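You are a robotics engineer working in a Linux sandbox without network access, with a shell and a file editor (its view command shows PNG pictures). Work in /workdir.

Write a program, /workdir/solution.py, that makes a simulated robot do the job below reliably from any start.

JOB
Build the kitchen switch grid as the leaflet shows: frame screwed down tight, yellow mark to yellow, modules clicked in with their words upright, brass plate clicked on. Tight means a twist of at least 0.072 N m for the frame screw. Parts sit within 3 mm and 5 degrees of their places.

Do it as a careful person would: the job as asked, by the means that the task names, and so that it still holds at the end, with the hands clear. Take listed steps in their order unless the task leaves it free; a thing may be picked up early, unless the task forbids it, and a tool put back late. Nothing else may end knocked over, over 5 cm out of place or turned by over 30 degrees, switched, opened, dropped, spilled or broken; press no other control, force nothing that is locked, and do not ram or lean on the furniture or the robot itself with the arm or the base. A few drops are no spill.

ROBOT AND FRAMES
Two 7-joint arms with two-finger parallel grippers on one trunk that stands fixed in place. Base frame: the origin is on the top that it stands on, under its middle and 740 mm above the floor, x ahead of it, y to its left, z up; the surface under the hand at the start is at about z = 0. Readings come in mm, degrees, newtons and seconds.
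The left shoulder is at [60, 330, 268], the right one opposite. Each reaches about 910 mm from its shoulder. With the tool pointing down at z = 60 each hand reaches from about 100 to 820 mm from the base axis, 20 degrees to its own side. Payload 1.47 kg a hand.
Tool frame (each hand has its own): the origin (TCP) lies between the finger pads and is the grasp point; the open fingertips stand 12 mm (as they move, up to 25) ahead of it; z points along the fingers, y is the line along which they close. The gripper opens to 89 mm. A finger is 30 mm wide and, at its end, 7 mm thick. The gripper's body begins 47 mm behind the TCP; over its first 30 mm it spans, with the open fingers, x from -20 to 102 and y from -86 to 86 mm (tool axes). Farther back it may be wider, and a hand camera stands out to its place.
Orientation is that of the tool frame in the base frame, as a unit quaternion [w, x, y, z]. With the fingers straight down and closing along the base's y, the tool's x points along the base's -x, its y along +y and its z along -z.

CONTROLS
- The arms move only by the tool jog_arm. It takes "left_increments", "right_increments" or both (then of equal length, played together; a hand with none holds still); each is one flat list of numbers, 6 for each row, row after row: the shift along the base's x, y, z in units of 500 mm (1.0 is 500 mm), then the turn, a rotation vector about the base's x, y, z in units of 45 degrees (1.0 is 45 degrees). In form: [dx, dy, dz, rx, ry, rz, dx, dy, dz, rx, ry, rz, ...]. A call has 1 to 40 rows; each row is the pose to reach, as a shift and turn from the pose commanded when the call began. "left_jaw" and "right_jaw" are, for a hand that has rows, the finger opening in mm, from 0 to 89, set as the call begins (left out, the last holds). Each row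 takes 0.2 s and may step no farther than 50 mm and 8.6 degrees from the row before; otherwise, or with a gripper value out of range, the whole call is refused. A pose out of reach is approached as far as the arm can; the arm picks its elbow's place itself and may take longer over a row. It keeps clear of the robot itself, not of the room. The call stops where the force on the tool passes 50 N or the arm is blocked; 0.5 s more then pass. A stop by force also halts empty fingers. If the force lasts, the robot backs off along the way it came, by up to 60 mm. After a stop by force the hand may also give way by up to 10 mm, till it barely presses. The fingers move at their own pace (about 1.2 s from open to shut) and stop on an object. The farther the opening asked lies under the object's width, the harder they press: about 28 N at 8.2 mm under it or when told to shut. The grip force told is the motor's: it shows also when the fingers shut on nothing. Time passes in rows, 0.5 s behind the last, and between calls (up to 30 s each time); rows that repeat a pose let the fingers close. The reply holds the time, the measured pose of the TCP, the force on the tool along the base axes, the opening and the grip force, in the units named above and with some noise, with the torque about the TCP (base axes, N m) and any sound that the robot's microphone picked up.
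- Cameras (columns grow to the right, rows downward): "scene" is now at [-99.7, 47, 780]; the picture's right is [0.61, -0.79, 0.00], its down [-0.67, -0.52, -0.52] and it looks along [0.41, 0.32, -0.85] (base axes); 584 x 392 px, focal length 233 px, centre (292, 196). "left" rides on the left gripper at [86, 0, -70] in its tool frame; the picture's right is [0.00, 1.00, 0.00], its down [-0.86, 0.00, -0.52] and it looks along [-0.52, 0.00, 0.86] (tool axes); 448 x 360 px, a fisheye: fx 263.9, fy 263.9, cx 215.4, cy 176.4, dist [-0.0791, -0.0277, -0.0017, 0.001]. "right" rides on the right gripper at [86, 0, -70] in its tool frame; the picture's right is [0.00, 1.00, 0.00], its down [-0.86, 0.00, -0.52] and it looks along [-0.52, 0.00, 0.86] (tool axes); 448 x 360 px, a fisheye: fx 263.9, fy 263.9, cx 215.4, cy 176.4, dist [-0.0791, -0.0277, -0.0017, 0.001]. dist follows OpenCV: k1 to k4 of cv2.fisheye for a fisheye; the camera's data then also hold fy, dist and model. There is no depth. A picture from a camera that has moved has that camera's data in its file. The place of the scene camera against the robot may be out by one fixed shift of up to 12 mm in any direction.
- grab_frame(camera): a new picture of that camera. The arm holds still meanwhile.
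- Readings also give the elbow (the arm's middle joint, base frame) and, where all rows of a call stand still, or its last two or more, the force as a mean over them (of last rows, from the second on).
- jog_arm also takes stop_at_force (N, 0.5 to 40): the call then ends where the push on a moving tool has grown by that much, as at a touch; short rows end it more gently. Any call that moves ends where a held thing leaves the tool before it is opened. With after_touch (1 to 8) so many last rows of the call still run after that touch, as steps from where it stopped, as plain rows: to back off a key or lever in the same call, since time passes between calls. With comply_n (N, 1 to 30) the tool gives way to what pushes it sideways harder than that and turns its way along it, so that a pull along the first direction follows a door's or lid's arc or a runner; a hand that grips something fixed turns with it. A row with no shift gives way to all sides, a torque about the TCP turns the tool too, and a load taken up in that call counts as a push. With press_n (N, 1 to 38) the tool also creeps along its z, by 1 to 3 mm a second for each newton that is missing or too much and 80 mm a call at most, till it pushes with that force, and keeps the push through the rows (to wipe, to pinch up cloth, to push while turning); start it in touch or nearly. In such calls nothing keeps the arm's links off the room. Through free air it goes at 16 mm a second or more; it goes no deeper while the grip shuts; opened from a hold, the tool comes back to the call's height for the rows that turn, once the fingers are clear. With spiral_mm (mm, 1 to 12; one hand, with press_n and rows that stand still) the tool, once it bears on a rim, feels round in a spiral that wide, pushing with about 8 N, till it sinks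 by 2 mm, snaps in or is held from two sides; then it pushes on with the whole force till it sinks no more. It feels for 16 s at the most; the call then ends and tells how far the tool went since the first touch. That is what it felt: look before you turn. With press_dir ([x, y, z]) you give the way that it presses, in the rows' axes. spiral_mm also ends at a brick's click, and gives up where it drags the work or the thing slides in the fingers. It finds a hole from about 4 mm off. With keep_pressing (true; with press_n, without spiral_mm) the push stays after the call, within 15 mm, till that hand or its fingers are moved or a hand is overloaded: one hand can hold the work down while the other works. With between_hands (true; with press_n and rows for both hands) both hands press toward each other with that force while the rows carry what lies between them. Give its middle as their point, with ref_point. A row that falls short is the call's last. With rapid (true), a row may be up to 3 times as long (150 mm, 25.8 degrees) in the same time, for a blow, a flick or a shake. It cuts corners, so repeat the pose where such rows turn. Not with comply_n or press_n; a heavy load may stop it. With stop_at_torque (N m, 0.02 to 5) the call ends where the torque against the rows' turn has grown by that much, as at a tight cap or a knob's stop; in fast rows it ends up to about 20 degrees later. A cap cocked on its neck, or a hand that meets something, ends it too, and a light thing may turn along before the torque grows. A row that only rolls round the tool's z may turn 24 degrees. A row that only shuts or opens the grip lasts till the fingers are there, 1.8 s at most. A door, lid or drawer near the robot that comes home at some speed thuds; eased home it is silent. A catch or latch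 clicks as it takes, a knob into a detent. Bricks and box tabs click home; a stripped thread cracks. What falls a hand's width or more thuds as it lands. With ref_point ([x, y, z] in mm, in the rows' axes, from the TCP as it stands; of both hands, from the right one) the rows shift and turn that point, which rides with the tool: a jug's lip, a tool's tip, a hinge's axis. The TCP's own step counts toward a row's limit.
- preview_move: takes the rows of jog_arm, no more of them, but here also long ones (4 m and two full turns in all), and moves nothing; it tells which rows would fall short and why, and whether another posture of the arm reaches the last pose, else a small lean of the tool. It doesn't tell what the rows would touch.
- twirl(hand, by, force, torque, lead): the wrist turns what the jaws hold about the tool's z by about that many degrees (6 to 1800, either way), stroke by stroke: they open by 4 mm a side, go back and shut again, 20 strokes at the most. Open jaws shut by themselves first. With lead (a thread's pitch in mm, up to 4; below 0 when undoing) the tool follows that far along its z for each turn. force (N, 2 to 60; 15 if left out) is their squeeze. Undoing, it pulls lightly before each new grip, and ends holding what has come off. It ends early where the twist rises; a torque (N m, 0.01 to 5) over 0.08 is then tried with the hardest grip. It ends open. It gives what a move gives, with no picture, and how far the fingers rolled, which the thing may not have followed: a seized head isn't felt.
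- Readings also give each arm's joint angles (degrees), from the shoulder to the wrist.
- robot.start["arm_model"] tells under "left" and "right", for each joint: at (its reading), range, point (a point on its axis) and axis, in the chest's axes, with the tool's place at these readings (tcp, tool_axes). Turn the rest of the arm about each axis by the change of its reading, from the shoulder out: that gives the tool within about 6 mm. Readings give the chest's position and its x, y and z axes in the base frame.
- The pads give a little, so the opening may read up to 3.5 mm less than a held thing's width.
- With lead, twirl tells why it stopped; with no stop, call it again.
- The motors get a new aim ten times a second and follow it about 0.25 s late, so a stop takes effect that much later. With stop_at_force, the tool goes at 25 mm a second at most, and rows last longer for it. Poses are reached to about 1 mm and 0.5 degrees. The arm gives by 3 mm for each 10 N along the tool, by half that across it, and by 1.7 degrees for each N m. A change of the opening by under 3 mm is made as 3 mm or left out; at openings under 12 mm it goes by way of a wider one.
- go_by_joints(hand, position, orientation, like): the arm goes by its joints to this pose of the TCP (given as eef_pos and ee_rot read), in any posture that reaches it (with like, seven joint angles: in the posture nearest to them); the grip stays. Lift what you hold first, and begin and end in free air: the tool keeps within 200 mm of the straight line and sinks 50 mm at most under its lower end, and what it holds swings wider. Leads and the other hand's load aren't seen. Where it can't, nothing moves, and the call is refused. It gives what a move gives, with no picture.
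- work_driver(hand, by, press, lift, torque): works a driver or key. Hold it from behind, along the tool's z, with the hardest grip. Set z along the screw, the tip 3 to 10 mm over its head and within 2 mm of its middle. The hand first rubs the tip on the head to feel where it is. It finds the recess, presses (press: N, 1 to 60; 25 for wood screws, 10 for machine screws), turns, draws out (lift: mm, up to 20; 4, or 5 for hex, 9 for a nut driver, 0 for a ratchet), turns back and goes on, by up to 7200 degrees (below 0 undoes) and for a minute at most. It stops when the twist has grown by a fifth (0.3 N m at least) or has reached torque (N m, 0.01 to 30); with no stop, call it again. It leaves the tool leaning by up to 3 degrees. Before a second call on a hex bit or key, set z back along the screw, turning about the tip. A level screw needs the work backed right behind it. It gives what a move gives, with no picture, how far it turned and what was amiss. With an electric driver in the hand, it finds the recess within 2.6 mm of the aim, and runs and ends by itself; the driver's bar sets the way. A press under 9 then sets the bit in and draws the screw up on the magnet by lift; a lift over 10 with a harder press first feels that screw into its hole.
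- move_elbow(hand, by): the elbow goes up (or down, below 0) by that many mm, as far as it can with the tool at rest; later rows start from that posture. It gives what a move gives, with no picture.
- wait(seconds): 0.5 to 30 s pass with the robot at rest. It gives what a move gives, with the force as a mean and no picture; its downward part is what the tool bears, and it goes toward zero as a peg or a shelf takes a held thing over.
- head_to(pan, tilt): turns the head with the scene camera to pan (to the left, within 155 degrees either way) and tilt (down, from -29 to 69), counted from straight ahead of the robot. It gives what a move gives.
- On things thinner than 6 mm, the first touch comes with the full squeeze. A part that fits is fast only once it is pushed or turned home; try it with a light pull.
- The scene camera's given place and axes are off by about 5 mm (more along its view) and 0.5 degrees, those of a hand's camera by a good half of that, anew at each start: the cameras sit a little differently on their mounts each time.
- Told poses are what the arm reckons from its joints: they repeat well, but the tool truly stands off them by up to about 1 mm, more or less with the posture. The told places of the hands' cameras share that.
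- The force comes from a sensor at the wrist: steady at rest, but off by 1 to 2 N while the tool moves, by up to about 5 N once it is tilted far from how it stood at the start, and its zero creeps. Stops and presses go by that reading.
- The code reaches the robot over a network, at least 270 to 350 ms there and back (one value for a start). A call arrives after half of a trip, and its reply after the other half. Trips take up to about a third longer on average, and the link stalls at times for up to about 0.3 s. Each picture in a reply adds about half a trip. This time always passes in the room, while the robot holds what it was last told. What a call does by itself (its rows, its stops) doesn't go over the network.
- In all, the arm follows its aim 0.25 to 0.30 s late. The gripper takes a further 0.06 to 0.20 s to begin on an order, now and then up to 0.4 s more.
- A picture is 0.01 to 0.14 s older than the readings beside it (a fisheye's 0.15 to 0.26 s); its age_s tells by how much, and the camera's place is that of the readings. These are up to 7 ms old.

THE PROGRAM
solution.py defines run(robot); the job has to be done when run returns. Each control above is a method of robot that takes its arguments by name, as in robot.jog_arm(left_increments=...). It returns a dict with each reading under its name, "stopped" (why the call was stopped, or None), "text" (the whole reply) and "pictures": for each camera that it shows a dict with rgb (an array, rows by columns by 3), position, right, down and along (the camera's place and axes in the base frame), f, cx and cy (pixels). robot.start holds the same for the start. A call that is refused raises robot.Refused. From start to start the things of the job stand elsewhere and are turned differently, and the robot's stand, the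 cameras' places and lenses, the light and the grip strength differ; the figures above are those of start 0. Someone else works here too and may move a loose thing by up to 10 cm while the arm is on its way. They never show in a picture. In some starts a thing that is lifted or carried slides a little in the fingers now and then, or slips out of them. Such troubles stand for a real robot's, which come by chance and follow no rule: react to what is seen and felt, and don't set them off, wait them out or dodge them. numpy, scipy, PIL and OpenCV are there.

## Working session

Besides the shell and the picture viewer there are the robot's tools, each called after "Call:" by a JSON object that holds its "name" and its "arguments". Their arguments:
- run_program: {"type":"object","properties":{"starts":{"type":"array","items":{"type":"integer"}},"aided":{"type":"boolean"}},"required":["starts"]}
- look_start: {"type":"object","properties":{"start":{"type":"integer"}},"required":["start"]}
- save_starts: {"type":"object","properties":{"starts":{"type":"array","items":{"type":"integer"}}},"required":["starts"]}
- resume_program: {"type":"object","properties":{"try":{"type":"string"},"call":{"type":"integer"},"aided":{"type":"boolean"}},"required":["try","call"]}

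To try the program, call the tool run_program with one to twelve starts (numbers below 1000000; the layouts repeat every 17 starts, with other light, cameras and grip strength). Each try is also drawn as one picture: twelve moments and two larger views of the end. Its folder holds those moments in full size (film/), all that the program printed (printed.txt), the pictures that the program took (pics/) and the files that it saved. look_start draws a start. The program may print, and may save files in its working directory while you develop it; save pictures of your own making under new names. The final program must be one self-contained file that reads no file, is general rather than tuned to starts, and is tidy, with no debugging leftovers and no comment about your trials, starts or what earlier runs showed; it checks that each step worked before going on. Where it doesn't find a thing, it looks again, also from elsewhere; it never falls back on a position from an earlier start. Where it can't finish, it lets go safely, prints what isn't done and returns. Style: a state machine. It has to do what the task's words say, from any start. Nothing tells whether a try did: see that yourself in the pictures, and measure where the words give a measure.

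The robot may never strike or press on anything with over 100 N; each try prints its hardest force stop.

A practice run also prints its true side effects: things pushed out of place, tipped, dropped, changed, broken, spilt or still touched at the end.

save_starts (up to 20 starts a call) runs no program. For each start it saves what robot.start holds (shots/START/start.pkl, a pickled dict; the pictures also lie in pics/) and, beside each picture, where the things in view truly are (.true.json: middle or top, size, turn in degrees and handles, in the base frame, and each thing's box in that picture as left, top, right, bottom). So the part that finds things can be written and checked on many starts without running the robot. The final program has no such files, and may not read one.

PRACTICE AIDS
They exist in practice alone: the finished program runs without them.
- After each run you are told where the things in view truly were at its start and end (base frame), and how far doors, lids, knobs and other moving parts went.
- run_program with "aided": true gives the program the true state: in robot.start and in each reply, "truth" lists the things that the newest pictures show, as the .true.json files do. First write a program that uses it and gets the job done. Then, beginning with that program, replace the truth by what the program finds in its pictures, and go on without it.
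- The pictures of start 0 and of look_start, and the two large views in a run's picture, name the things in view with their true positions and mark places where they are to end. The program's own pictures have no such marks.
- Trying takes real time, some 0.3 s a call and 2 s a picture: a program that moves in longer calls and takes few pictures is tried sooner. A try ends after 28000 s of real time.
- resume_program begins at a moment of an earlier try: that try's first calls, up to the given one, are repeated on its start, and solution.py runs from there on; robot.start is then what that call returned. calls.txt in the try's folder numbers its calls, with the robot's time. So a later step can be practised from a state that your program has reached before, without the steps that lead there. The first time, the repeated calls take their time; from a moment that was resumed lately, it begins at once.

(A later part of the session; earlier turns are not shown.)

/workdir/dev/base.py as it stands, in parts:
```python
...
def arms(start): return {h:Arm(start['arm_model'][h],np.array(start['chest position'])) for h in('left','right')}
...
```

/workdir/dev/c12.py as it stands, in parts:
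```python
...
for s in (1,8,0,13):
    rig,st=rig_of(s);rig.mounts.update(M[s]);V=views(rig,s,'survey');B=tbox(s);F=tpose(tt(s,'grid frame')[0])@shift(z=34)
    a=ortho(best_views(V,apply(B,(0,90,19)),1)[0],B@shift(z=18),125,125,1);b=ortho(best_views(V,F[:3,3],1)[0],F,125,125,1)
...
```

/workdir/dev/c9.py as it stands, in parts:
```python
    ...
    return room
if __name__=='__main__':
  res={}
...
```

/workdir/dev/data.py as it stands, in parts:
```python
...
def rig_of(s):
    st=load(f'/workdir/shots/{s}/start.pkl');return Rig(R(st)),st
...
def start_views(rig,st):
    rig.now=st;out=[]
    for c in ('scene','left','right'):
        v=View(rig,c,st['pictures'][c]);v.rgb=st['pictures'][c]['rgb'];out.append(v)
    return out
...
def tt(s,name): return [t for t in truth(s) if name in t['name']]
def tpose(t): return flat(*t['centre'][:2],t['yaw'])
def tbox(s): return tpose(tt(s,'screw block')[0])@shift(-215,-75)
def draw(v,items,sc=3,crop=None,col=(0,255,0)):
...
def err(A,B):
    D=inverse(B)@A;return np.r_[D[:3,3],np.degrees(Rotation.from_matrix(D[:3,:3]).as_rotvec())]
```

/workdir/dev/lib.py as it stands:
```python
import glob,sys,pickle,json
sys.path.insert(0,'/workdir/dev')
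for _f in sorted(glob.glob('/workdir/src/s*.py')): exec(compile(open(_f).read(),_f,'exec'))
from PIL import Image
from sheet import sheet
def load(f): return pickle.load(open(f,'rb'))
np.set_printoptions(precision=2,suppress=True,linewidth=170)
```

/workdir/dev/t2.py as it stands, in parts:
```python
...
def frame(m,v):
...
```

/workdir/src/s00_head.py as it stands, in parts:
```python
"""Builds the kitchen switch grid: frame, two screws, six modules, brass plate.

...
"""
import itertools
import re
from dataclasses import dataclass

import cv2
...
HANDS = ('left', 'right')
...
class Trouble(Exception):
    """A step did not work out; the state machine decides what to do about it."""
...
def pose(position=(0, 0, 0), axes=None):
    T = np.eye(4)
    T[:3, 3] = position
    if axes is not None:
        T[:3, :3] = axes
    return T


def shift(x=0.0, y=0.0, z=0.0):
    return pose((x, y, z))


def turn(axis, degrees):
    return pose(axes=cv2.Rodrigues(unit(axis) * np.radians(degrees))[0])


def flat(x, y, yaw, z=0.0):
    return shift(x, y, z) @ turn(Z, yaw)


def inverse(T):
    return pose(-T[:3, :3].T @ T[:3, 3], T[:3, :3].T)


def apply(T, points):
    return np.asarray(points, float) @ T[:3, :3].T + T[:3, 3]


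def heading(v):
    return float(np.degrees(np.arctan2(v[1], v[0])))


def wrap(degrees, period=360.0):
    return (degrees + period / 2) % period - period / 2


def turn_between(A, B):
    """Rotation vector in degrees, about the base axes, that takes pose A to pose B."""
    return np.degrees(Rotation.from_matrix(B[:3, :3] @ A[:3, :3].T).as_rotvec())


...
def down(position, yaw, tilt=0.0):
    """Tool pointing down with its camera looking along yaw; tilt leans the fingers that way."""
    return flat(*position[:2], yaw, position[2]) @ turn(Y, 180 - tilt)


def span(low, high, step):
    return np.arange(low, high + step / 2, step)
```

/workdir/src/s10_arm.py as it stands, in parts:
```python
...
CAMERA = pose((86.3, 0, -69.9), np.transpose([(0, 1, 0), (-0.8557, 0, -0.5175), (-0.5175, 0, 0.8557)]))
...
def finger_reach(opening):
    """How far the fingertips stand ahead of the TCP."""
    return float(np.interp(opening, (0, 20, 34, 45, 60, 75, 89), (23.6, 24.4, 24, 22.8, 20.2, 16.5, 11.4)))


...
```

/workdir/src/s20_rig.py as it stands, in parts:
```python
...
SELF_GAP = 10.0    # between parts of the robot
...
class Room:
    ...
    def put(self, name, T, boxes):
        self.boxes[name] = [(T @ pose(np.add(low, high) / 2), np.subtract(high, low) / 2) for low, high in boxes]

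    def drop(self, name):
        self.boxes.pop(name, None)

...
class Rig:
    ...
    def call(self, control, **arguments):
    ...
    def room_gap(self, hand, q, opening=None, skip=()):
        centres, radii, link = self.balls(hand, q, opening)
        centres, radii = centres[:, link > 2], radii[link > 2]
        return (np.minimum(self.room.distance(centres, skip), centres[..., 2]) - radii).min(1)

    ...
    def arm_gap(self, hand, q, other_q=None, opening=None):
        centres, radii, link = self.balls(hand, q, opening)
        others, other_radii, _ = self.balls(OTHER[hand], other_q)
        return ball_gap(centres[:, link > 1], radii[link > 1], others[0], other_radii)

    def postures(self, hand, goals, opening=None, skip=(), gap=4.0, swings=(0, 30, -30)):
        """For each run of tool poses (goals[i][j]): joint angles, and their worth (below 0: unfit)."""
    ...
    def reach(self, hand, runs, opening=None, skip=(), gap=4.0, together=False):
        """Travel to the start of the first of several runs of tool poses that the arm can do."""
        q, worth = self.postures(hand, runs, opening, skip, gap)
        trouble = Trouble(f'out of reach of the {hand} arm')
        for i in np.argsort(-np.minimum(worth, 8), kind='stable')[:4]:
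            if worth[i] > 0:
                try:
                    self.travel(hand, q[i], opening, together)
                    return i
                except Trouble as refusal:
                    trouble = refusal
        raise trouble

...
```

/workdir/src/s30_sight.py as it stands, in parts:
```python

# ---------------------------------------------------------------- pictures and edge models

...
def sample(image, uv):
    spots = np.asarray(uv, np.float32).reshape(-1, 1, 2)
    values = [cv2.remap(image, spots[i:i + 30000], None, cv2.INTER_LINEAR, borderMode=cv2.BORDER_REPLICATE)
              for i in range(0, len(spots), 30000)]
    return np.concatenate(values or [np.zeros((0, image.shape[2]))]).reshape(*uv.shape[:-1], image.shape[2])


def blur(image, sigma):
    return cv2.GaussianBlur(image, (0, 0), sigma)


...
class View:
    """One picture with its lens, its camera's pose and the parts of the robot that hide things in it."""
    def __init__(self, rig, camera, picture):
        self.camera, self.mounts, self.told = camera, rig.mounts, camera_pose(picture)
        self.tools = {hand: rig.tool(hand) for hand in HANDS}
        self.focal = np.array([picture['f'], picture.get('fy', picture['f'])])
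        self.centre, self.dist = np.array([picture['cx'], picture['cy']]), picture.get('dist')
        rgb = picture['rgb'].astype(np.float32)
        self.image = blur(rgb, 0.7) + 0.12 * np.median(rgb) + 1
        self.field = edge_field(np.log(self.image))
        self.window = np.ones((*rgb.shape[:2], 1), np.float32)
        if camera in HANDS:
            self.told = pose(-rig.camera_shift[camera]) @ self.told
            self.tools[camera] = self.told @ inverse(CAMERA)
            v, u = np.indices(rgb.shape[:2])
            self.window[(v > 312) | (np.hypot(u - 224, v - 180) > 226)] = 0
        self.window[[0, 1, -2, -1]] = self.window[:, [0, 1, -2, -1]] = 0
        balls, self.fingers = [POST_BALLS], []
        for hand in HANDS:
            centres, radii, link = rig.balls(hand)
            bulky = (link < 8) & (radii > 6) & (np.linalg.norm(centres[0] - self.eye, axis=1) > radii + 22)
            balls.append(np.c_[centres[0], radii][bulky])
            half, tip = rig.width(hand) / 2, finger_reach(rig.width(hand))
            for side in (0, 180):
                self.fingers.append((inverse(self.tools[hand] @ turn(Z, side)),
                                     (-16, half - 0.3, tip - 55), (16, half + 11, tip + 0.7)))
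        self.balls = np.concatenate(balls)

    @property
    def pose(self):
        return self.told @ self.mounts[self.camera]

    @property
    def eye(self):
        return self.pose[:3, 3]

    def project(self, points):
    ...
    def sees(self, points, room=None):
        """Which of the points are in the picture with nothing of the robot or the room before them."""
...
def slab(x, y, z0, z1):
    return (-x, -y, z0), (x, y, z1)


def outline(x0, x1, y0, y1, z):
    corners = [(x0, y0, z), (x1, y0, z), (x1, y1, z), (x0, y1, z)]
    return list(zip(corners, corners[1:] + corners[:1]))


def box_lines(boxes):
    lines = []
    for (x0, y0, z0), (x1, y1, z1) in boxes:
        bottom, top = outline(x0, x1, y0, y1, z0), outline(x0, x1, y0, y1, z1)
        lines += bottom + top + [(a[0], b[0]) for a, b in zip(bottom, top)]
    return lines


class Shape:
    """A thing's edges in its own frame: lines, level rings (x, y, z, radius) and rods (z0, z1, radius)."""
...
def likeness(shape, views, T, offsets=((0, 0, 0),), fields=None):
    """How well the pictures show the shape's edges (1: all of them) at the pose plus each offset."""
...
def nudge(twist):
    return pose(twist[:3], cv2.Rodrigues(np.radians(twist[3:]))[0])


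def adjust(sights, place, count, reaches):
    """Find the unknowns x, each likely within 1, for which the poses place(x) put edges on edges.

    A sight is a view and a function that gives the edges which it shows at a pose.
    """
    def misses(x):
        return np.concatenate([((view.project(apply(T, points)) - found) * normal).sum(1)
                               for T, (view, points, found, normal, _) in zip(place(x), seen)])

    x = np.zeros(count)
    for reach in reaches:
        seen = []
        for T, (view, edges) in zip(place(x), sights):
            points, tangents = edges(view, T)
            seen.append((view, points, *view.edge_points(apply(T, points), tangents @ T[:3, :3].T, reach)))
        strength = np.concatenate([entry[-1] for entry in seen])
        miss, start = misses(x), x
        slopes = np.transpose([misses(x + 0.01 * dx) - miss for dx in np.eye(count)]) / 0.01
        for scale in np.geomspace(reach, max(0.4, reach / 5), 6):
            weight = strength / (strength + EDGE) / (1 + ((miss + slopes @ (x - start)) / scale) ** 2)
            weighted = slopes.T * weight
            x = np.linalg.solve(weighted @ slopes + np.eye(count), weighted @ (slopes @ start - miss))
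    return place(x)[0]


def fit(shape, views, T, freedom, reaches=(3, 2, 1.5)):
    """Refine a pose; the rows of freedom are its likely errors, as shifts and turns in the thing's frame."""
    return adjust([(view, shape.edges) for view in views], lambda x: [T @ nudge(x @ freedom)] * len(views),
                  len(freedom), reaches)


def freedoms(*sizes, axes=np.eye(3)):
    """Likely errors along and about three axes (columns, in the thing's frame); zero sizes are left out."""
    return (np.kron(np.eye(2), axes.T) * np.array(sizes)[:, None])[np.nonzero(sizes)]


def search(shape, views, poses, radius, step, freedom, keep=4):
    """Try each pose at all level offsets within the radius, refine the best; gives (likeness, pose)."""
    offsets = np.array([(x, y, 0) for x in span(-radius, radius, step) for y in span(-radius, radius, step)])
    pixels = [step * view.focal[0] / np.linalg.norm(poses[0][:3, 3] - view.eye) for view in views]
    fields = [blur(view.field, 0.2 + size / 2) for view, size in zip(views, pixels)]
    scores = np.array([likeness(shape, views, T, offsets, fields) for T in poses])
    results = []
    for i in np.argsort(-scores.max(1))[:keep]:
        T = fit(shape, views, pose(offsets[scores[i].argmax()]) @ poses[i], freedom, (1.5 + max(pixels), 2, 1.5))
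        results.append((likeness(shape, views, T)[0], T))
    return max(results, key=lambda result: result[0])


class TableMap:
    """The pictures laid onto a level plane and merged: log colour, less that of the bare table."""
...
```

```bash
cd /workdir && df -h . | tail -1; for r in 014 015 016 017; do echo "## $r"; cut -c1-420 runs/${r}_start1/printed.txt | tail -14; done; cat dev/e9.py dev/e10.py; ls runs/015_start1/pics | head; head -c 700 runs/015_start1/calls.txt
```

```text
/dev/vda        252G  2.1G   80G   3% /
## 014
377.0 [0.011, 0.999, -0.02, -0.033]
10  l [341.6, 7.3, 246.5] [-0.2 -0.4 -0.2] F [-0.5, -0.4, -1.1] T [0.08, -0.07, 0.0] w 33.6 27.7  
None
14  l [336.6, -7.1, 248.3] [ 0.2  0.2 -0.1] F [-0.3, -0.3, -1.0] T [0.06, -0.03, 0.01] w 33.6 28.3  
15 drv l [337.7, 2.5, 238.4]  F [-0.5, -0.2, -0.2] T [0.08, -0.06, 0.0] w 33.1 27.7 the bit has found no recess ['turned: 0.0', 'stopped: the bit has found no recess']
446.7 [0.012, 0.995, 0.085, -0.052]
17  l [337.6, 2.7, 246.4] [-0.1  0.2  0. ] F [-0.1, -0.4, -1.1] T [0.07, 0.0, 0.0] w 33.1 28.1  
(65.0, 54.0)
20  l [336.3, -8.4, 248.8] [-0.1 -1.1  0.4] F [-0.5, -0.4, -1.3] T [0.06, -0.07, 0.0] w 33.1 27.7  
21 drv l [330.9, -1.6, 238.5]  F [-0.3, -0.1, 0.4] T [0.1, 0.02, 0.01] w 33.1 28.7 the bit has left its recess ['turned: 170.0', 'stopped: the bit has left its recess']
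470.3 [0.046, -0.465, 0.884, 0.025]
23  l [330.9, -1.8, 246.8] [ 0.  -0.2  0.3] F [-0.2, -0.4, -1.1] T [0.07, -0.01, 0.0] w 33.1 27.7  
(65.0, 54.0)
25  l [337.3, -5.9, 248.9] [0.9 1.4 0.5] F [-0.2, -0.2, -1.2] T [0.05, -0.02, 0.01] w 33.1 27.9  
## 015
1 goj right [300.  -29.5 281. ] [300.0, -29.2, 280.6] like [ 49. -38. -10. 153.  37.  42. 107.] got [ 49. -37. -10. 153.  37.  43. 107.] None 316.6
2 goj left [300.   71.9 361.9] [300.2, 72.2, 361.5] like [ 40. -46. -11. 147.  35.  59. 108.] got [ 39. -46. -10. 147.  36.  59. 107.] None 322.6
3  l [300.1, 72.2, 361.5] [-0.1  0.   0. ] F [-0.1, -0.2, -0.5] T [-0.02, 0.0, 0.02] w 54.4 0.1  
4  l [299.6, 12.0, 303.4] [-0.4 -0.5  0.9] F [-0.1, -0.2, -0.3] T [0.0, -0.01, 0.03] w 54.4 0.0  
5 Bgrip l [299.4, 12.1, 303.1] [-0.6 -0.4  0.6] F [-0.7, 0.1, 0.0] T [0.02, -0.04, 0.04] w 33.6 27.9  
6 Aopen r [300.4, -29.8, 280.4] [ 0.4 -0.6 -0.2] F [-0.7, 0.4, 1.0] T [-0.15, -0.1, -0.06] w 55.6 0.0  
7  r [300.1, -121.4, 386.6] [ 0.1 -0.9 -0.1] F [-0.6, 0.4, 0.8] T [-0.13, -0.09, -0.06] w 55.2 0.0  
8 goj left [340  -6 290] [340.1, -6.0, 289.6] like [ 50.  -8.   0. 115.  -0.  73. 140.] got [ 50.  -8.  -0. 115.   0.  73. 140.] None 338.0
9 goj right [ 340 -190  130] [339.5, -190.3, 129.9] like [ 17. -25.  -6. 163.  40.  44.  71.] got [ 17. -26.  -6. 163.  41.  44.  71.] None 339.9
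10  r [339.7, -190.2, 130.1] [0.2 0.1 0.2] F [-0.7, 0.4, 0.7] T [-0.11, -0.11, -0.05] w 88.8 0.1  
11  l [340.0, -5.7, 250.2] [0.  0.3 0.2] F [-0.4, -0.4, -0.3] T [0.06, -0.06, 0.01] w 33.6 27.9  
   TRUE cross screwdriver [342.0, -9.0, 175.0] -74.0 86 [72.0, 278.0]
## 016
365.9 [0.013, 0.888, 0.459, -0.005]
7  l [335.8, 0.9, 249.2] [-0.5  0.9  0.2] F [-0.2, -0.1, -1.3] T [0.03, -0.02, 0.0] w 33.6 27.9  
(61.0, 54.0)
9  l [337.0, -6.9, 248.8] [-0.2  0.5  0. ] F [-0.2, -0.2, -1.1] T [0.06, -0.02, 0.01] w 33.6 27.7  
10 drv l [339.6, 0.2, 241.0]  F [-0.2, -0.4, 0.7] T [0.09, -0.03, 0.01] w 33.1 27.7 the twist has grown ['turned: 4.0', 'stopped: the twist has grown']
381.8 [0.011, 0.928, 0.371, -0.013]
12  l [339.3, 0.2, 249.1] [-0.3  0.   0.1] F [-0.1, -0.3, -1.1] T [0.06, -0.01, 0.01] w 33.1 27.6  
(51.0, 54.0)
14  l [337.3, -7.1, 248.7] [ 0.1  0.3 -0.1] F [-0.1, -0.4, -1.0] T [0.07, -0.02, 0.01] w 33.1 28.2  
15 drv l [340.0, -0.3, 241.1]  F [0.1, -0.3, 0.3] T [0.1, 0.01, 0.0] w 33.1 27.7 the twist has grown ['turned: 0.0', 'stopped: the twist has grown']
398.2 [0.009, 0.956, 0.292, -0.014]
17  l [339.7, 0.1, 249.1] [-0.3  0.4  0. ] F [-0.3, -0.2, -1.3] T [0.04, -0.04, 0.01] w 33.1 28.6  
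(41.0, 54.0)
19  l [337.9, -7.3, 248.2] [ 0.7  0.1 -0.6] F [0.1, -0.2, -1.5] T [0.02, 0.02, 0.0] w 33.1 27.8  
## 017
-90 Tz 0.53 F [-0.8, 0.4, 10.6] z 241.1 None []
-100 Tz 0.6 F [-1.3, -0.3, 9.0] z 240.9 None []
-110 Tz 0.73 F [-1.3, -0.1, 10.5] z 240.9 None []
-120 Tz 0.82 F [-1.6, -0.5, 10.5] z 241.0 None []
-130 Tz 0.91 F [-2.1, -0.7, 10.5] z 241.1 None []
-140 Tz 1.01 F [-1.6, -1.1, 10.3] z 241.0 None []
-150 Tz 1.03 F [-2.0, -1.5, 9.8] z 240.9 None []
-160 Tz 1.01 F [-1.8, -2.2, 9.5] z 240.9 None []
-170 Tz 0.76 F [-1.9, -1.3, 9.8] z 241.0 None []
-180 Tz 0.61 F [-2.5, -1.5, 10.5] z 241.2 None []
-190 Tz 1.0 F [-2.9, -1.2, 10.2] z 241.1 None []
-200 Tz 0.76 F [-3.3, -0.6, 10.9] z 241.0 None []
-210 Tz 0.58 F [-3.6, 0.0, 10.0] z 241.1 None []
-220 Tz 0.41 F [-3.7, -0.4, 10.3] z 241.3 None []
def run(robot):
    b=B(robot);h='left'
    def yaw():
        for c in ('right','left','scene'):
            r=b.call('grab_frame',camera=c)
            for t in r['truth']:
                if t['name']=='frame screw' and t['tilt']<20: return t['yaw'],t['centre'][2]

    b.move(h,d=[-2.9,-1.2,-1]);b.grab(h,'B');b.grab('right','side');print(yaw())
    p0,R0=b.pose(h)
    for tq in (.09,.09,.13):
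        r=b.call('work_driver',hand=h,by=720,press=10,lift=4,torque=tq);rep(b,h,'drv',r);b.sync(h);print(r['t'],r['left_ee_rot']);b.grab('right','side')
        b.move(h,d=[0,0,8]);print(yaw())
        b.move(h,p0,R0)
def run(robot):
    b=B(robot);h='left'
    import io,contextlib
    def yaw():
        for c in ('right','left'):
            r=b.call('grab_frame',camera=c)
            for t in r['truth']:
                if t['name']=='frame screw' and t['tilt']<20: return t['yaw']
    b.move(h,d=[-2.9,-1.2,-1])
    b.move(h,d=[0,0,-14],step=1,stop_at_force=3,tag='touch')
    b.move(h,hold=3,press_n=10,keep_pressing=True,tag='press')
    off=np.array([2.9,1.2,-177.])
    for i in range(22):
        a=-10
        rows=[v for k in (1,2,3,4,4,4) for v in (0,0,0,0,0,a*k/4/45)]
        r=b.call('jog_arm',left_increments=rows,press_n=10,keep_pressing=True,ref_point=list(off))
        off=rot(Z,a)@off
        print((i+1)*a,'Tz',r['left_ft_torque'][2],'F',r['left_force'],'z',r['left_eef_pos'][2],yaw(),snd(r))
148_left.json
148_left.png
149_right.json
149_right.png
150_scene.json
150_scene.png
1 6.1 s go_by_joints
2 7.6 s jog_arm
3 9.7 s jog_arm
4 14.8 s jog_arm
5 15.8 s jog_arm
6 17.9 s jog_arm
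7 21.2 s jog_arm
8 22.3 s jog_arm
9 24.4 s jog_arm
10 27.1 s jog_arm
11 28.2 s jog_arm
12 30.3 s jog_arm
13 32.8 s jog_arm
14 33.9 s jog_arm
15 35.9 s jog_arm
16 38.2 s jog_arm
17 39.3 s jog_arm
18 41.4 s jog_arm
19 44.0 s jog_arm
20 45.0 s jog_arm
21 47.1 s jog_arm
22 49.6 s jog_arm
23 50.8 s jog_arm
24 52.6 s jog_arm
25 56.5 s go_by_joints
26 59.1 s jog_arm
27 60.4 s jog_arm
28 62.9 s jog_arm
29 65.5 s jog_arm
30 65.9 s grab_frame
31 67.7 s jog_arm
32 68.1 s grab_frame
33 68.6 s grab_frame
34 71.0 s jog_arm
35 71.4 s grab_frame
36 71.9 s grab_frame
37 74.1 s go_by_joints
38 74.5 s grab_f
```

```bash
cd /workdir && python3 - <<'EOF'
import re
p='src/s30_sight.py';s=open(p).read()
s=s.replace('''    return place(x)[0]


def fit(shape, views, T, freedom, reaches=(3, 2, 1.5)):
    """Refine a pose; the rows of freedom are its likely errors, as shifts and turns in the thing's frame."""
    return adjust([(view, shape.edges) for view in views], lambda x: [T @ nudge(x @ freedom)] * len(views),
                  len(freedom), reaches)
''','''    return place(x)


def fit(shape, views, T, freedom, reaches=(3, 2, 1.5)):
    """Refine a pose; the rows of freedom are its likely errors, as shifts and turns in the thing's frame."""
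    return adjust([(view, shape.edges) for view in views], lambda x: [T @ nudge(x @ freedom)] * len(views),
                  len(freedom), reaches)[0]
''')
s=s.replace('''def search(shape, views, poses, radius, step, freedom, keep=4):
    """Try each pose at all level offsets within the radius, refine the best; gives (likeness, pose)."""
    offsets = np.array([(x, y, 0) for x in span(-radius, radius, step) for y in span(-radius, radius, step)])
''','''def search(shape, views, poses, radius, step, freedom, keep=4, plane=(X, Y)):
    """Try each pose at all offsets in a plane, refine the best; gives (likeness, pose)."""
    offsets = np.array(list(itertools.product(span(-radius, radius, step), repeat=2))) @ np.array(plane)
''')
s=s.replace('''        self.balls = np.concatenate(balls)

    @property''','''        self.balls = np.concatenate(balls)

    def hide(self, T, boxes):
        """The same view with what lies behind these boxes left out."""
        view = copy.copy(self)
        view.screens = self.screens + [(inverse(T), low, high) for low, high in boxes]
        return view

    @property''').replace('self.fingers','self.screens')
s=s.replace('''                self.screens.append((inverse(self.tools[hand] @ turn(Z, side)),
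                                     (-16''','''                self.screens.append((inverse(self.tools[hand] @ turn(Z, side)),
                                     (-16''')
open(p,'w').write(s)
p='src/s00_head.py';s=open(p).read()
s=s.replace('import itertools\nimport re\nfrom dataclasses import dataclass\n','import copy\nimport itertools\nimport re\nfrom dataclasses import dataclass\nfrom enum import Enum, auto\n')
open(p,'w').write(s)
p='src/s20_rig.py';s=open(p).read()
s=s.replace('''        return (np.minimum(self.room.distance(centres, skip), centres[..., 2]) - radii).min(1)''','''        over_table = centres[..., 2] + 6 * (radii < 6)    # the fingertips may go down to the table
        return (np.minimum(self.room.distance(centres, skip), over_table) - radii).min(1)''')
s=s.replace('''        q, worth = self.postures(hand, runs, opening, skip, gap)
        trouble''','''        q, worth = self.postures(hand, runs, opening, skip, gap)
        if together:
            worth = np.minimum(worth, self.arm_gap(hand, q[:, 0], opening=opening) - 2 * SELF_GAP)
        trouble''')
open(p,'w').write(s)
EOF
cat > src/s40_things.py <<'EOF'


# ---------------------------------------------------------------- the things of the job

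@dataclass(eq=False)
class Grip:
    tool: np.ndarray    # the tool's pose in the thing's frame
    width: float
    opening: float
    use: str            # 'fit' the thing from this grip, 'pass' it to the other hand, or only 'shift' it
    cost: float = 0.0


@dataclass(eq=False)
class Rest:
    """A way of lying on the table."""
    pose: np.ndarray    # at yaw 0
    period: int         # of its yaw
    grips: list


@dataclass(eq=False)
class Kind:
    """A sort of thing; its z axis points up when it is fitted or used."""
    shape: Shape
    bulk: list          # boxes that hold it
    holds: list         # grips to fit it from
    rests: list         # the usual one first
    spot: float         # radius of its patch of colour
    middle: float       # z of that patch
    level: float        # height at which the patch shows best on a map
    sure: float         # likeness that proves it in a close picture


@dataclass(eq=False)
class Thing:
    name: str
    kind: Kind
    colour: tuple
    seat: tuple = None              # its place on the frame
    pose: np.ndarray = None         # where it lies or sits, if that is known
    rest: Rest = None
    last: np.ndarray = None         # the point where it was seen or held last
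    hand: str = None
    grip: Grip = None
    in_hand: np.ndarray = None      # its pose in the tool's frame
    done: bool = False


def lying(tilt, height, roll=0):
    """Pose of a thing on its side, its z axis along x and rising by tilt."""
    return shift(z=height) @ turn(Y, 90 - tilt) @ turn(Z, roll)


def both_ways(tips, width, opening, use, cost=0.0):
    """The two grips, half a turn apart, that have the fingertips at this pose."""
    return [Grip(tips @ turn(Z, yaw) @ shift(z=-finger_reach(width)), width, opening, use, cost + yaw / 90)
            for yaw in (0, 180)]


def pinches(rest, use, width, openings, floor, leans, behind=None, across=None, yaw=0):
    """Grips from above whose fingers end 'floor' over the table and lean along yaw.

    They stay behind an edge (x, height), or close across a point (x, height).
    """
    grips = []
    for lean, (rank, opening) in itertools.product(leans, enumerate(openings)):
        c, s = np.cos(np.radians(lean)), np.sin(np.radians(lean))
        z = floor + 12 * abs(s)
        if behind:
            x, out = behind[0], -15 * c if lean >= 0 else ((behind[1] - z) * s - 15) / c
        else:
            x, out = across[0], ((across[1] - z) * s + np.clip(30 * s, -9, 9)) / c
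        tips = inverse(rest) @ flat(x, 0, yaw) @ down((out, 0, z), 0, lean)
        grips += both_ways(tips, width, opening, use, abs(lean) / (5 if lean > 0 else 3) + 8 * rank)
    return grips


def end_on(z, width, opening, yaws):
    """Grips along the thing's z axis, from above, with the fingertips at z."""
    return [grip for yaw in yaws for grip in both_ways(down((0, 0, z), yaw), width, opening, 'fit')]


def through_windows(depth, width, opening):
    """Grips with a finger in each outer window of a row, upright or rolled for a longer reach."""
    return [grip for y in (-31, 31) for roll in (0, -10, 10)
            for grip in both_ways(down((0, y, -depth), 90) @ turn(X, roll), width, opening, 'fit', abs(roll))]


def windows(half_x, half_y, z, seats=tuple(itertools.product((-31, 0, 31), (-31, 31)))):
    return [line for x, y in seats for line in outline(x - half_x, x + half_x, y - half_y, y + half_y, z)]


def mirrored(lines):
    return [(np.multiply(a, flip), np.multiply(b, flip)) for a, b in lines for flip in ((1, 1, 1), (1, -1, 1))]


LEANS = (0, 15, -15, 30, -30, 45, -45)
LEVEL = freedoms(5, 5, 0, 0, 0, 5)


def module_kind():
    """Origin under the flange, z out of the face, y to the top of its word."""
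    bulk = [slab(10.5, 18, -22, 0), slab(13, 21, 0, 2.7), slab(11.25, 16, 2.7, 12.5)]
    holds = end_on(3.5, 32, 46, (0,))
    broad, narrow, face_down = lying(6.5, 13, 180), lying(7.8, 20.8, 90), shift(z=14.5) @ turn(X, 180)
    rests = [Rest(broad, 360, pinches(broad, 'pass', 36, (52, 44), 2, LEANS[:-1], behind=(-4, 26))
                  + pinches(broad, 'shift', 38, (54, 46), 3, LEANS, across=(-3, 13), yaw=90)
                  + pinches(broad, 'shift', 42, (56, 49), 6, LEANS, across=(3, 16))),
             Rest(narrow, 360, pinches(narrow, 'pass', 21, (38, 30), 8, LEANS[:-1], behind=(-5.5, 42))
                  + pinches(narrow, 'shift', 38, (54,), 12, LEANS, across=(-3, 24), yaw=90)),
             Rest(shift(z=22), 180, holds + pinches(shift(z=22), 'shift', 26, (42,), 12, LEANS, across=(0, 24), yaw=90)),
             Rest(face_down, 180, pinches(face_down, 'pass', 36, (52,), 18, LEANS[3:], across=(0, 28))
                  + pinches(face_down, 'shift', 21, (38,), 18, LEANS, across=(0, 28), yaw=90))]
    return Kind(Shape(4, box_lines(bulk), solids=bulk), bulk + [((-8, -5, 12), (8, 14, 16))], holds, rests,
                13, -4, 22, 0.3)


def screw_kind():
    """Origin under the head."""
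    side = lying(7, 4.5)
    grips = pinches(side, 'pass', 4, (16,), 0.3, (0, -15), behind=(-3.5, 9)) \
        + pinches(side, 'shift', 8.8, (20,), 0.3, LEANS, across=(1, 4.5)) \
        + pinches(side, 'shift', 24, (36,), 0.3, LEANS, across=(-8, 3), yaw=90)
    shape = Shape(2, rings=[(0, 0, 0, 4.5), (0, 0, 4, 4.2), (0, 0, -20, 1.8)], rods=[(-20, 0, 2), (0, 4, 4.5)])
    return Kind(shape, [slab(2, 2, -20, 0), slab(4.5, 4.5, 0, 4)], end_on(-0.7, 8.8, 22, (0,)),
                [Rest(side, 360, grips)], 5, -6, 3, 0.25)


def driver_kind():
    """Origin at the tip."""
    side = lying(4.3, 3.3)
    shape = Shape(5, rings=[(0, 0, 1, 1.6), (0, 0, 100, 11), (0, 0, 124, 13.3), (0, 0, 188, 16.8), (0, 0, 203, 11)],
                  rods=[(0, 100, 2.75), (100, 124, 13.5), (124, 145, 14.4), (145, 188, 16.6), (188, 200, 16)])
    grips = pinches(side, 'pass', 32, (55, 44), 3, LEANS[:-1], behind=(146, 30))
    return Kind(shape, [slab(3, 3, 0, 100), slab(14, 14, 100, 140), slab(17, 17, 140, 204)],
                end_on(154, 33.6, 55, (0,)), [Rest(side, 360, grips)], 17, 156, 22, 0.35)


def panel_kind(lines, rings, thickness, height, holds):
    """The frame or the plate; origin in the middle of the top face.  It lies on a rest or on the table."""
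    return Kind(Shape(8, outline(-73, 73, -73, 73, 0) + lines, rings), [slab(73, 73, -thickness, 0)], holds,
                [Rest(shift(z=z), 180, holds) for z in (height, thickness)], 55, 0, 22, 0.4)


SCREW_HOLES = [(x, 0, 0, 2.5) for x in (-56, 56)]
MODULE, SCREW, DRIVER = module_kind(), screw_kind(), driver_kind()
FRAME = panel_kind(windows(10.8, 18.3, 0), SCREW_HOLES, 12, 34, through_windows(8, 40, 50))
PLATE = panel_kind(windows(12, 16.5, 0), [], 9, 31, through_windows(7, 38, 48))
BLOCK = Kind(Shape(6, box_lines([slab(40, 22, -20, 0)]), solids=[slab(40, 22, -20, 0)]),
             [slab(40, 22, -20, 0)], [], [Rest(shift(z=20), 180, [])], 22, 0, 22, 0.4)

FRAME_HEIGHT = 62.0     # of its top face, seated on the box
BOX_BULK = [((-121, -101, 0), (121, 111, 20)), slab(70, 70, 0, 59)]
BOX = Shape(8, outline(-69, 69, -69, 69, 58.6) + outline(-66, 66, -66, 66, 58.6)
            + outline(-119.6, 119.6, -99.6, 109.6, 18) + outline(-35, 35, 75, 103.3, 18.3)[1:]
            + outline(48, 62, -8, 8, 50)[::2] + outline(-48, -62, -8, 8, 50)[::2],
            [(x, 0, 50, 2) for x in (-56, 56)],
            solids=[slab(69, 69, 18, 50)] + [((x, -69, 50), (x + 3, 69, 58.6)) for x in (-69, 66)]
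            + [((-69, y, 50), (69, y + 3, 58.6)) for y in (-69, 66)])
LEAFLET_SLOPE = turn(X, 60)
LEAFLET = Shape(10, [apply(LEAFLET_SLOPE, line) for line in outline(-213, 213, 0, 305, 0)])
OPEN_FINGERS = Shape(3, mirrored([((-14.4, 44.4, -20), (-14.4, 44.4, 5)), ((-10, 44.4, 9.8), (9, 44.4, 9.8)),
                                  ((15, 52, -4), (15, 52, 7)), ((15, 47, 9.8), (15, 50.5, 9.8))]))

# Colours against the bare table, in log units: brightness, red less green, green less blue; and their spread.
GREY, BRASS = ((-0.11, -0.09, -0.18), (0.3, 0.06, 0.08)), ((0.1, 0.07, 0.35), (0.6, 0.08, 0.16))
WOOD, STEEL = ((-0.15, 0.18, 0.18), (0.2, 0.06, 0.07)), ((0.0, -0.07, -0.15), (0.7, 0.06, 0.11))
RED, ORANGE = ((-0.35, 0.75, -0.09), (0.45, 0.35, 0.16)), ((-0.1, 0.36, 0.57), (0.4, 0.12, 0.3))
BLACK, WHITE = ((-0.65, -0.06, -0.16), (0.35, 0.08, 0.1)), ((0.44, -0.07, -0.14), (0.3, 0.06, 0.08))
BEIGE = ((0.33, -0.01, 0.02), (0.2, 0.05, 0.07))


def leaflet_steps():
    """The things in the order in which the leaflet uses them."""
    return [Thing('frame', FRAME, GREY, (0, 0, 0)),
            Thing('left screw', SCREW, STEEL, (-56, 0, 0)), Thing('right screw', SCREW, STEEL, (56, 0, 0)),
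            Thing('screwdriver', DRIVER, BLACK),
            Thing('oven switch', MODULE, RED, (-31, 31, 0)), Thing('hob switch', MODULE, BLACK, (0, 31, 0)),
            Thing('fridge switch', MODULE, WHITE, (31, 31, 0)), Thing('neon', MODULE, ORANGE, (-31, -31, 0)),
            Thing('middle fuse', MODULE, BEIGE, (0, -31, 0)), Thing('right fuse', MODULE, BEIGE, (31, -31, 0)),
            Thing('brass plate', PLATE, BRASS, (0, 0, 9))]


def filling(boxes):
    """Balls (x, y, z, radius) that roughly fill some boxes."""
    balls = []
    for low, high in boxes:
        middle, half = np.add(low, high) / 2, np.subtract(high, low) / 2
        radius = max(half.min(), half.max() / 6)
        grid = [np.linspace(-h, h, 1 + int(np.ceil(h / radius))) for h in np.maximum(half - radius, 0)]
        balls += [(*(middle + p), radius) for p in itertools.product(*grid)]
    return np.array(balls)
EOF
cat > src/s50_bench.py <<'EOF'


# ---------------------------------------------------------------- finding and measuring things

def tint(log_rgb):
    return log_rgb @ np.array([(1 / 3, 1, 0), (1 / 3, -1, 1), (1 / 3, 0, -1)], np.float32)


def closeness(log_rgb, colour):
    return np.exp(-(((tint(log_rgb) - colour[0]) / colour[1]) ** 2).sum(-1)).astype(np.float32)


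def best_views(views, point, count):
    """The nearest views that show the point."""
    showing = [view for view in views if view.sees(point[None])[0]]
    return sorted(showing, key=lambda view: np.linalg.norm(view.eye - point))[:count]


def yellowness(views, T, point):
    """How much yellower a thing is at a point than at the opposite one: above 0 at its yellow mark."""
    yellow = []
    for side in (T, T @ turn(Z, 180)):
        spots = apply(side, [np.add(point, (x, y, 0)) for x in range(-26, 27, 4) for y in (-3, 0, 3)])
        tones = [np.log(sample(view.image, view.project(spots[view.sees(spots)])))
                 for view in best_views(views, apply(side, point), 3)]
        yellow.append(np.median(tint(np.concatenate(tones))[:, 2]) if tones else None)
    return 0.0 if None in yellow else yellow[0] - yellow[1]


def word_below(view, T):
    """Log ratio of print under and over the middle of a module's face: above 0 if its word is upright."""
    ink = []
    for side in (-1, 1):
        spots = [[(x, side * y, 12.5) for x in span(-8, 8, 0.4)] for y in span(9.5, 13.5, 0.5)]
        tone = np.log(sample(view.image, view.project(apply(T, spots)))).mean(2)
        ink.append(np.abs(tone[:, 2:] - tone[:, :-2]).mean())
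    return np.log(ink[0] / ink[1])


def settle(kind, views, point, radius):
    """How a thing lies whose patch of colour is near the point; gives (likeness, pose, rest)."""
    results = []
    for rank, rest in enumerate(kind.rests):
        middle = apply(rest.pose, (0, 0, kind.middle))
        size = np.abs(np.array(kind.bulk) - (0, 0, kind.middle)).max()
        poses = [flat(*point[:2], yaw) @ shift(-middle[0], -middle[1]) @ rest.pose
                 for yaw in range(0, rest.period, 4 if size > 60 else 12)]
        like, T = search(kind.shape, views, poses, radius, 1.5 if kind is SCREW else 3,
                         freedoms(4, 4, 0.3, 0, 0, 6, axes=rest.pose[:3, :3].T))
        results.append((like - 0.06 * (rank > 0), T, rest))
    return max(results, key=lambda result: result[0])


def eye_on(point, distance, yaw, tilt):
    """The tool pose from which the hand's camera looks at a point."""
    T = down((0, 0, 0), yaw, tilt)
    return pose(point - apply(T @ CAMERA, (0, 0, distance))) @ T


class Bench:
    """What is known about the table and the things on it, and the ways to look at them."""

    def __init__(self, rig, things):
        self.rig, self.room, self.things = rig, rig.room, things
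        self.box = self.leaflet = self.frame = None
        for hand in HANDS:
            self.room.put(hand + ' foot', pose(rig.arms[hand].foot),
                          [slab(64, 30, 0, 24), slab(30, 64, 0, 24), slab(52, 52, 0, 24), ((-100, -25, 0), (0, 25, 50))])
        self.room.put('post', pose(), [slab(42, 42, 0, 40)])

    def snap(self, camera):
        return View(self.rig, camera, self.rig.call('grab_frame', camera=camera)['pictures'][camera])

    def look(self, point, distance, tilt=-28, yaws=(0, 60, -60, 110, -110, 180), hands=None):
        """A list with one picture of the point, or an empty one if no hand gets there."""
        for hand in hands or sorted(HANDS, key=lambda h: np.linalg.norm(self.rig.arms[h].foot - point)):
            try:
                self.rig.reach(hand, [[eye_on(point, distance, yaw, tilt)] for yaw in yaws], gap=25)
                return [self.snap(hand)]
            except Trouble:
                continue
        return []

    # -- the fixed things

    def set_box(self, T):
        self.box = flat(*T[:2, 3], heading(T[:3, 0]), np.clip(T[2, 3], -1, 1))
        self.room.put('box', self.box, BOX_BULK)

    def set_leaflet(self, T):
        self.leaflet = T
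        self.room.put('leaflet', T @ LEAFLET_SLOPE, [((-220, -5, -120), (220, 315, 5))])
        wall = max(apply(inverse(self.box), T[:3, 3])[1] + 235, 420)
        self.room.put('wall', self.box, [((-1500, wall, 0), (1500, wall + 400, 1500))])

    def spot_box(self, view):
        """Find the box and the leaflet behind it in a picture of the head camera."""
        along = view.pose[:3, 2]
        middle = view.eye - along * view.eye[2] / along[2]
        like, T = search(BOX, [view], [flat(*middle[:2], yaw) for yaw in range(0, 360, 10)], 200, 8,
                         freedoms(8, 8, 5, 0, 0, 5), 8)
        if like < 0.36:
            return False
        self.set_box(T)
        poses = [self.box @ flat(130, 200, yaw) for yaw in range(-12, 13, 3)]
        like, T = search(LEAFLET, [view], poses, 150, 10, freedoms(10, 10, 0, 0, 0, 3))
        self.set_leaflet(T)
        return like > 0.2

    def calibrate(self, views):
        """Find how the hand cameras sit on their mounts, from pictures of the box and the open fingers."""
        def place(x):
            for hand, twist in zip(HANDS, x[4:].reshape(2, 6)):
                self.rig.mounts[hand] = nudge(twist * (2, 2, 3, 0.2, 0.2, 0.2))
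            return [box @ nudge(x[:4] @ freedoms(10, 10, 0.4, 0, 0, 3))] * len(views) \
                + [view.tools[view.camera] for view in views]

        def fingers(*_):
            return OPEN_FINGERS.marks[:, :3], OPEN_FINGERS.marks[:, 3:]

        near = best_views(views, apply(self.box, (0, 0, 40)), 6)
        box = search(BOX, near, [flat(*self.box[:2, 3], heading(self.box[:3, 0]) + yaw) for yaw in (0, 180)],
                     24, 4, LEVEL)[1]
        if yellowness(views, box, (0, 92, 18)) < 0:
            box = box @ turn(Z, 180)
        box = adjust([(view, BOX.edges) for view in views] + [(view, fingers) for view in views],
                     place, 16, (14, 10, 6, 4, 2.5, 1.5, 1.5))[0]
        if likeness(BOX, near, box)[0] < 0.5:
            raise Trouble('the box does not show where it was expected')
        self.set_box(box)

    # -- the loose things

    def lay(self, thing, T, rest=None):
        if thing.kind is FRAME and rest and yellowness(self.recent, T, (0, 61, 0)) < 0:
            T = T @ turn(Z, 180)
        thing.pose, thing.rest, thing.last = T, rest, apply(T, (0, 0, thing.kind.middle))
        self.room.put(thing.name, T, thing.kind.bulk)
        if rest and thing.kind in (FRAME, PLATE) and T[2, 3] > 25:
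            self.room.put(thing.name + ' rest', flat(*T[:2, 3], heading(T[:3, 0])), [slab(64, 64, 0, 22)])

    def forget(self, thing):
        thing.pose = None
        self.room.drop(thing.name)

    def sweep(self, offset=0):
        """Pictures of the whole table; an offset gives others than the first time."""
        views = []
        for column, x in enumerate((-290, -80, 130, 340)):
            for y in (-210, -30, 150)[::1 if column % 2 else -1]:
                point = apply(self.box, (x + offset, y - abs(offset) / 2, 0))
                views += self.look(point, 310, yaws=np.array([0, 60, -60, 110, -110, 180]) + offset)
        return views

    def chart(self, views, level, around=None):
        T, size = (self.box @ shift(50, -30), (540, 350)) if around is None else (shift(*around[:2]), (170, 170))
        return TableMap(views, self.room, T @ shift(z=level), *size, 1.5 if level < 5 else 3)

    def candidates(self, thing, views, table):
        """Likely poses of a thing, the best first, as (score, pose, rest)."""
        kind, found = thing.kind, []
        alike = closeness(table.colour, thing.colour) * (table.weight > 0.02)
        alike *= self.room.distance(table.points, (thing.name + ' rest',)) > 2
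        size = kind.spot / table.cell
        peaks = table.peaks(blur(alike, 0.6 * size) - blur(alike, 1.8 * size), 4, 2.5 * kind.spot + 10)
        for merit, point in peaks:
            near = best_views(views, point, 3)
            if near and merit > max(0.1, 0.35 * peaks[0][0]):
                like, T, rest = settle(kind, near, point, max(7, 0.8 * kind.spot))
                if like > 0.5 * kind.sure:
                    found.append((merit * min(like, 1.5 * kind.sure) ** 2, T, rest))
        return sorted(found, key=lambda entry: -entry[0])

    def survey(self, views):
        """Note where all things lie, the large and the plainly coloured ones first."""
        self.recent = views
        self.set_leaflet(search(LEAFLET, best_views(views, apply(self.leaflet, (0, 10, 15)), 5) or views,
                                [self.leaflet], 20, 5, freedoms(5, 5, 0, 0, 0, 1))[1])
        tables = {}
        for thing in sorted(self.things + [Thing('block', BLOCK, WOOD)],
                            key=lambda thing: (-thing.kind.spot, thing.colour in (WHITE, BEIGE))):
            level = thing.kind.level
            if level not in tables:
                tables[level] = self.chart(views, level)
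            for _, T, rest in self.candidates(thing, views, tables[level])[:1]:
                self.lay(thing, T, rest)

    def confirm(self, thing, views):
        """Measure a lying thing anew from close by; tells whether it is still about there."""
        self.recent = views
        if views:
            like, T, rest = settle(thing.kind, views, thing.last, 9)
            if like > thing.kind.sure:
                self.lay(thing, T, rest)
                return True
        self.forget(thing)
        return False

    def find(self, thing):
        """Look for a thing: around where it was last, from two sides, then twice over the whole table."""
        searches = [(None, 0), (None, 70)]
        if thing.last is not None:
            searches = [(thing.last * (1, 1, 0), 0), (thing.last * (1, 1, 0), 120)] + searches
        for around, offset in searches:
            views = self.sweep(offset) if around is None else \
                self.look(around, 300, yaws=np.array([0, 60, -60, 110, -110, 180]) + offset)
            for _, T, rest in self.candidates(thing, views, self.chart(views, thing.kind.level, around))[:3]:
                self.recent = views
                self.lay(thing, T, rest)
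                distance = 130 + 2 * thing.kind.spot
                if self.confirm(thing, self.look(thing.last, distance, -10) or self.look(thing.last, 260, 0)):
                    return
        raise Trouble(f'the {thing.name} is nowhere to be seen')

    # -- held things

    def assembly(self):
        """The edges of what has been built so far, and their pose."""
        if self.frame is None:
            return BOX, self.box
        modules = [thing for thing in self.things if thing.kind is MODULE]
        solids = [(np.add(low, thing.seat), np.add(high, thing.seat))
                  for thing in modules if thing.done for low, high in MODULE.bulk[1:3]]
        lines = outline(-73, 73, -73, 73, 0) + box_lines(solids) \
            + windows(10.8, 18.3, 0, [thing.seat[:2] for thing in modules if not thing.done])
        holes = [(*thing.seat, 2.5) for thing in self.things if thing.kind is SCREW and not thing.done]
        return Shape(4, lines, holes, solids=solids), self.frame

    def measure_held(self, thing, views, over_assembly):
        """Measure how a thing lies in the hand, whose own picture comes first.

        Each arm's reckoning is a little off.  Gives, for each view, the pose that takes true places
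        to the places as that arm reckons them; without the assembly to go by, the holder's count as true.
        """
        kind, tool = thing.kind, views[0].tools[thing.hand]
        axes, pivot = thing.in_hand[:3, :3].T, shift(z=finger_reach(thing.grip.width) - 5)
        pitches = (0, 2, -2, 4, -4, 7, -7, 10, -10, 14, -14) if kind.spot > 15 else (0, 7, -7, 14, -14, 22, -22)
        held = inverse(pivot) @ thing.in_hand
        axes = held[:3, :3].T
        free = freedoms(3, 0.4, 3, 0.4 if kind.spot < 15 else 2, 4, 0.4)

        def posed(twist):
            return tool @ pivot @ nudge(twist) @ held

        like, T = search(kind.shape, views, [posed(np.array([0, 0, 0, 0, pitch, 0.0])) for pitch in pitches], 9, 1.5,
                         freedoms(2, 1, 2, 0.5, 4, 0.5, axes=axes), plane=(tool[:3, 0], tool[:3, 2]))
        slide = (inverse(tool @ pivot) @ T @ inverse(held))
        start = np.r_[slide[0, 3], 0, slide[2, 3], 0, turn_between(pose(), slide)[1], 0]
        sights = [(view, kind.shape.edges) for view in views]
        if over_assembly:
            shape, base = self.assembly()
            sights += [(view.hide(T, kind.bulk), shape.edges) for view in views]
        middle = pose(T[:3, 3])

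        def errors(x):
            twists = x[6:].reshape(-1, 6) * (1, 1, 0.7, 0.1, 0.1, 0.25)
            return [middle @ nudge(twist * (over_assembly or i > 0)) @ inverse(middle) for i, twist in enumerate(twists)]

        def place(x):
            offs = errors(x)
            true = inverse(offs[0]) @ posed(start + x[:6] @ free)
            return [off @ true for off in offs] + ([off @ base for off in offs] if over_assembly else [])

        poses = adjust(sights, place, 6 + 6 * len(views), (4, 3, 2, 1.5, 1.5))
        like = sum(likeness(kind.shape, [view], T)[0] for view, T in zip(views, poses)) / len(views)
        if like < 0.5 * kind.sure:
            raise Trouble(f'the {thing.name} does not show in the {thing.hand} hand')
        thing.in_hand = inverse(tool) @ poses[0]
        return [T @ inverse(base) for T in poses[len(views):]] if over_assembly else \
            [T @ inverse(poses[0]) for T in poses]
EOF
cd dev && cat > c14.py <<'EOF'
from data import *
def tpart(t,kind):
    if kind is MODULE: return flat(*t['centre'][:2],t['yaw']+180)@shift(3.5)@kind.rests[0].pose
    if kind is DRIVER: return flat(*t['centre'][:2],t['yaw']+180)@shift(-102)@kind.rests[0].pose
    return tpose(t)@kind.rests[0].pose
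KEY={'frame':'grid frame','left screw':'frame screw','right screw':'frame screw','screwdriver':'driver','brass plate':'brass'}
def key(t): return KEY.get(t.name) or [w for w in('oven','hob','fridge','neon','fuse') if w in t.name][0]
if __name__=='__main__':
  for s in (map(int,sys.argv[1:]) if sys.argv[1:] else range(17)):
    t0=time.process_time();rig,st=rig_of(s);b=Bench(rig,leaflet_steps());ok=b.spot_box(start_views(rig,st)[0])
    L=tpose(tt(s,'leaflet')[0])@shift(0,-96);e0=err(b.leaflet,L)[[0,1,5]]
    V=views(rig,s,'survey')+views(rig,s,'box');b.calibrate(V);b.survey(V)
    out=f"{s} {ok} box {err(b.box,tbox(s))[[0,1,5]].round(1)} leaf {e0.round()} {err(b.leaflet,L)[[0,1,5]].round()}"
    for t in b.things:
        if t.pose is None: out+=f' | {t.name} MISSING';continue
        tr=min(tt(s,key(t)),key=lambda u:np.linalg.norm(u['centre'][:2]-t.last[:2]));r=t.kind.rests[0].pose
        if t.kind is SCREW:
            d=np.linalg.norm(tr['centre'][:2]-t.last[:2])
            if d>6: out+=f' | {t.name} {d:.0f}'
            continue
        e=err(t.pose@inverse(t.rest.pose),tpart(tr,t.kind)@inverse(r))[[0,1,5]]
        if t.kind is PLATE: e[2]=wrap(e[2],180)
        if t.rest is not t.kind.rests[0] or np.abs(e).max()>4: out+=f' | {t.name} r{t.kind.rests.index(t.rest)} {e.round()}'
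    if 'block' not in b.room.boxes or np.linalg.norm(b.room.boxes['block'][0][0][:2,3]-tt(s,'screw block')[0]['centre'][:2])>4: out+=' | block'
    print(out,round(time.process_time()-t0),flush=True)
    pickle.dump(dict(box=b.box,room=b.room.boxes,things=[(t.pose,t.kind.rests.index(t.rest) if t.rest else 0) for t in b.things],mounts=rig.mounts),open(f'w{s}.pk','wb'))
EOF
export OMP_NUM_THREADS=1 OPENBLAS_NUM_THREADS=1; (python3 c14.py 0 1 2 3 4 5 6 7 8 > o1.txt 2>&1 &) ; python3 c14.py 9 10 11 12 13 14 15 16 > o2.txt 2>&1; sleep 30; cat o1.txt o2.txt
```

```text
0 True box [ 0.2  0.8 -0. ] leaf [-2. -2.  0.] [ 1.  4. -0.] 18
1 True box [ 0.5 -0.5 -0.1] leaf [ 6. 22. -0.] [ 3. -0.  0.] | screwdriver r0 [ 5.  2. -1.] 18
2 True box [-0.1  0.1 -0.1] leaf [ 9. 11.  1.] [3. 2. 0.] 18
3 True box [ 0.4 -0.  -0. ] leaf [ 1.  4. -0.] [ 0.  2. -0.] 18
4 True box [ 0.3 -0.5 -0.1] leaf [13.  1.  1.] [2. 1. 0.] 17
5 True box [0.4 0.4 0. ] leaf [-13.  16.  -0.] [ 5.  4. -1.] 17
6 True box [ 0.3  0.5 -0. ] leaf [-2. 12.  0.] [ 2.  2. -0.] | right screw 53 | screwdriver r0 [ 4.  3. -1.] 19
7 True box [ 0.5  0.4 -0. ] leaf [ 6. 14. -1.] [ 0.  4. -1.] 19
8 True box [-0.6  0.1  0. ] leaf [-8. -3. -1.] [ 0.  1. -0.] | screwdriver r0 [ 5.  2. -1.] 18
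9 True box [ 0.6  0.1 -0. ] leaf [-3.  7. -0.] [ 0.  2. -1.] 18
10 True box [-0.3  0.3  0. ] leaf [-4. 22. -1.] [ 0.  5. -1.] 19
11 True box [ 0.5  0.1 -0.1] leaf [ 4.  6. -0.] [ 2.  5. -0.] | right screw MISSING | oven switch r0 [ -3. -17. -81.] 17
12 True box [ 0.6 -0.3 -0. ] leaf [ -0. -10.  -0.] [ 1.  1. -0.] 18
13 True box [ 0.3 -0.5 -0. ] leaf [-19.   7.  -1.] [ 4.  3. -1.] 17
14 True box [ 0.2 -0.4 -0.1] leaf [-8. 17.  0.] [3. 0. 0.] 17
15 True box [-0.  -0.7  0. ] leaf [-9.  2.  0.] [1. 0. 0.] 18
16 True box [ 0.2  0.1 -0. ] leaf [ 8. -4.  1.] [2. 1. 0.] 19
```

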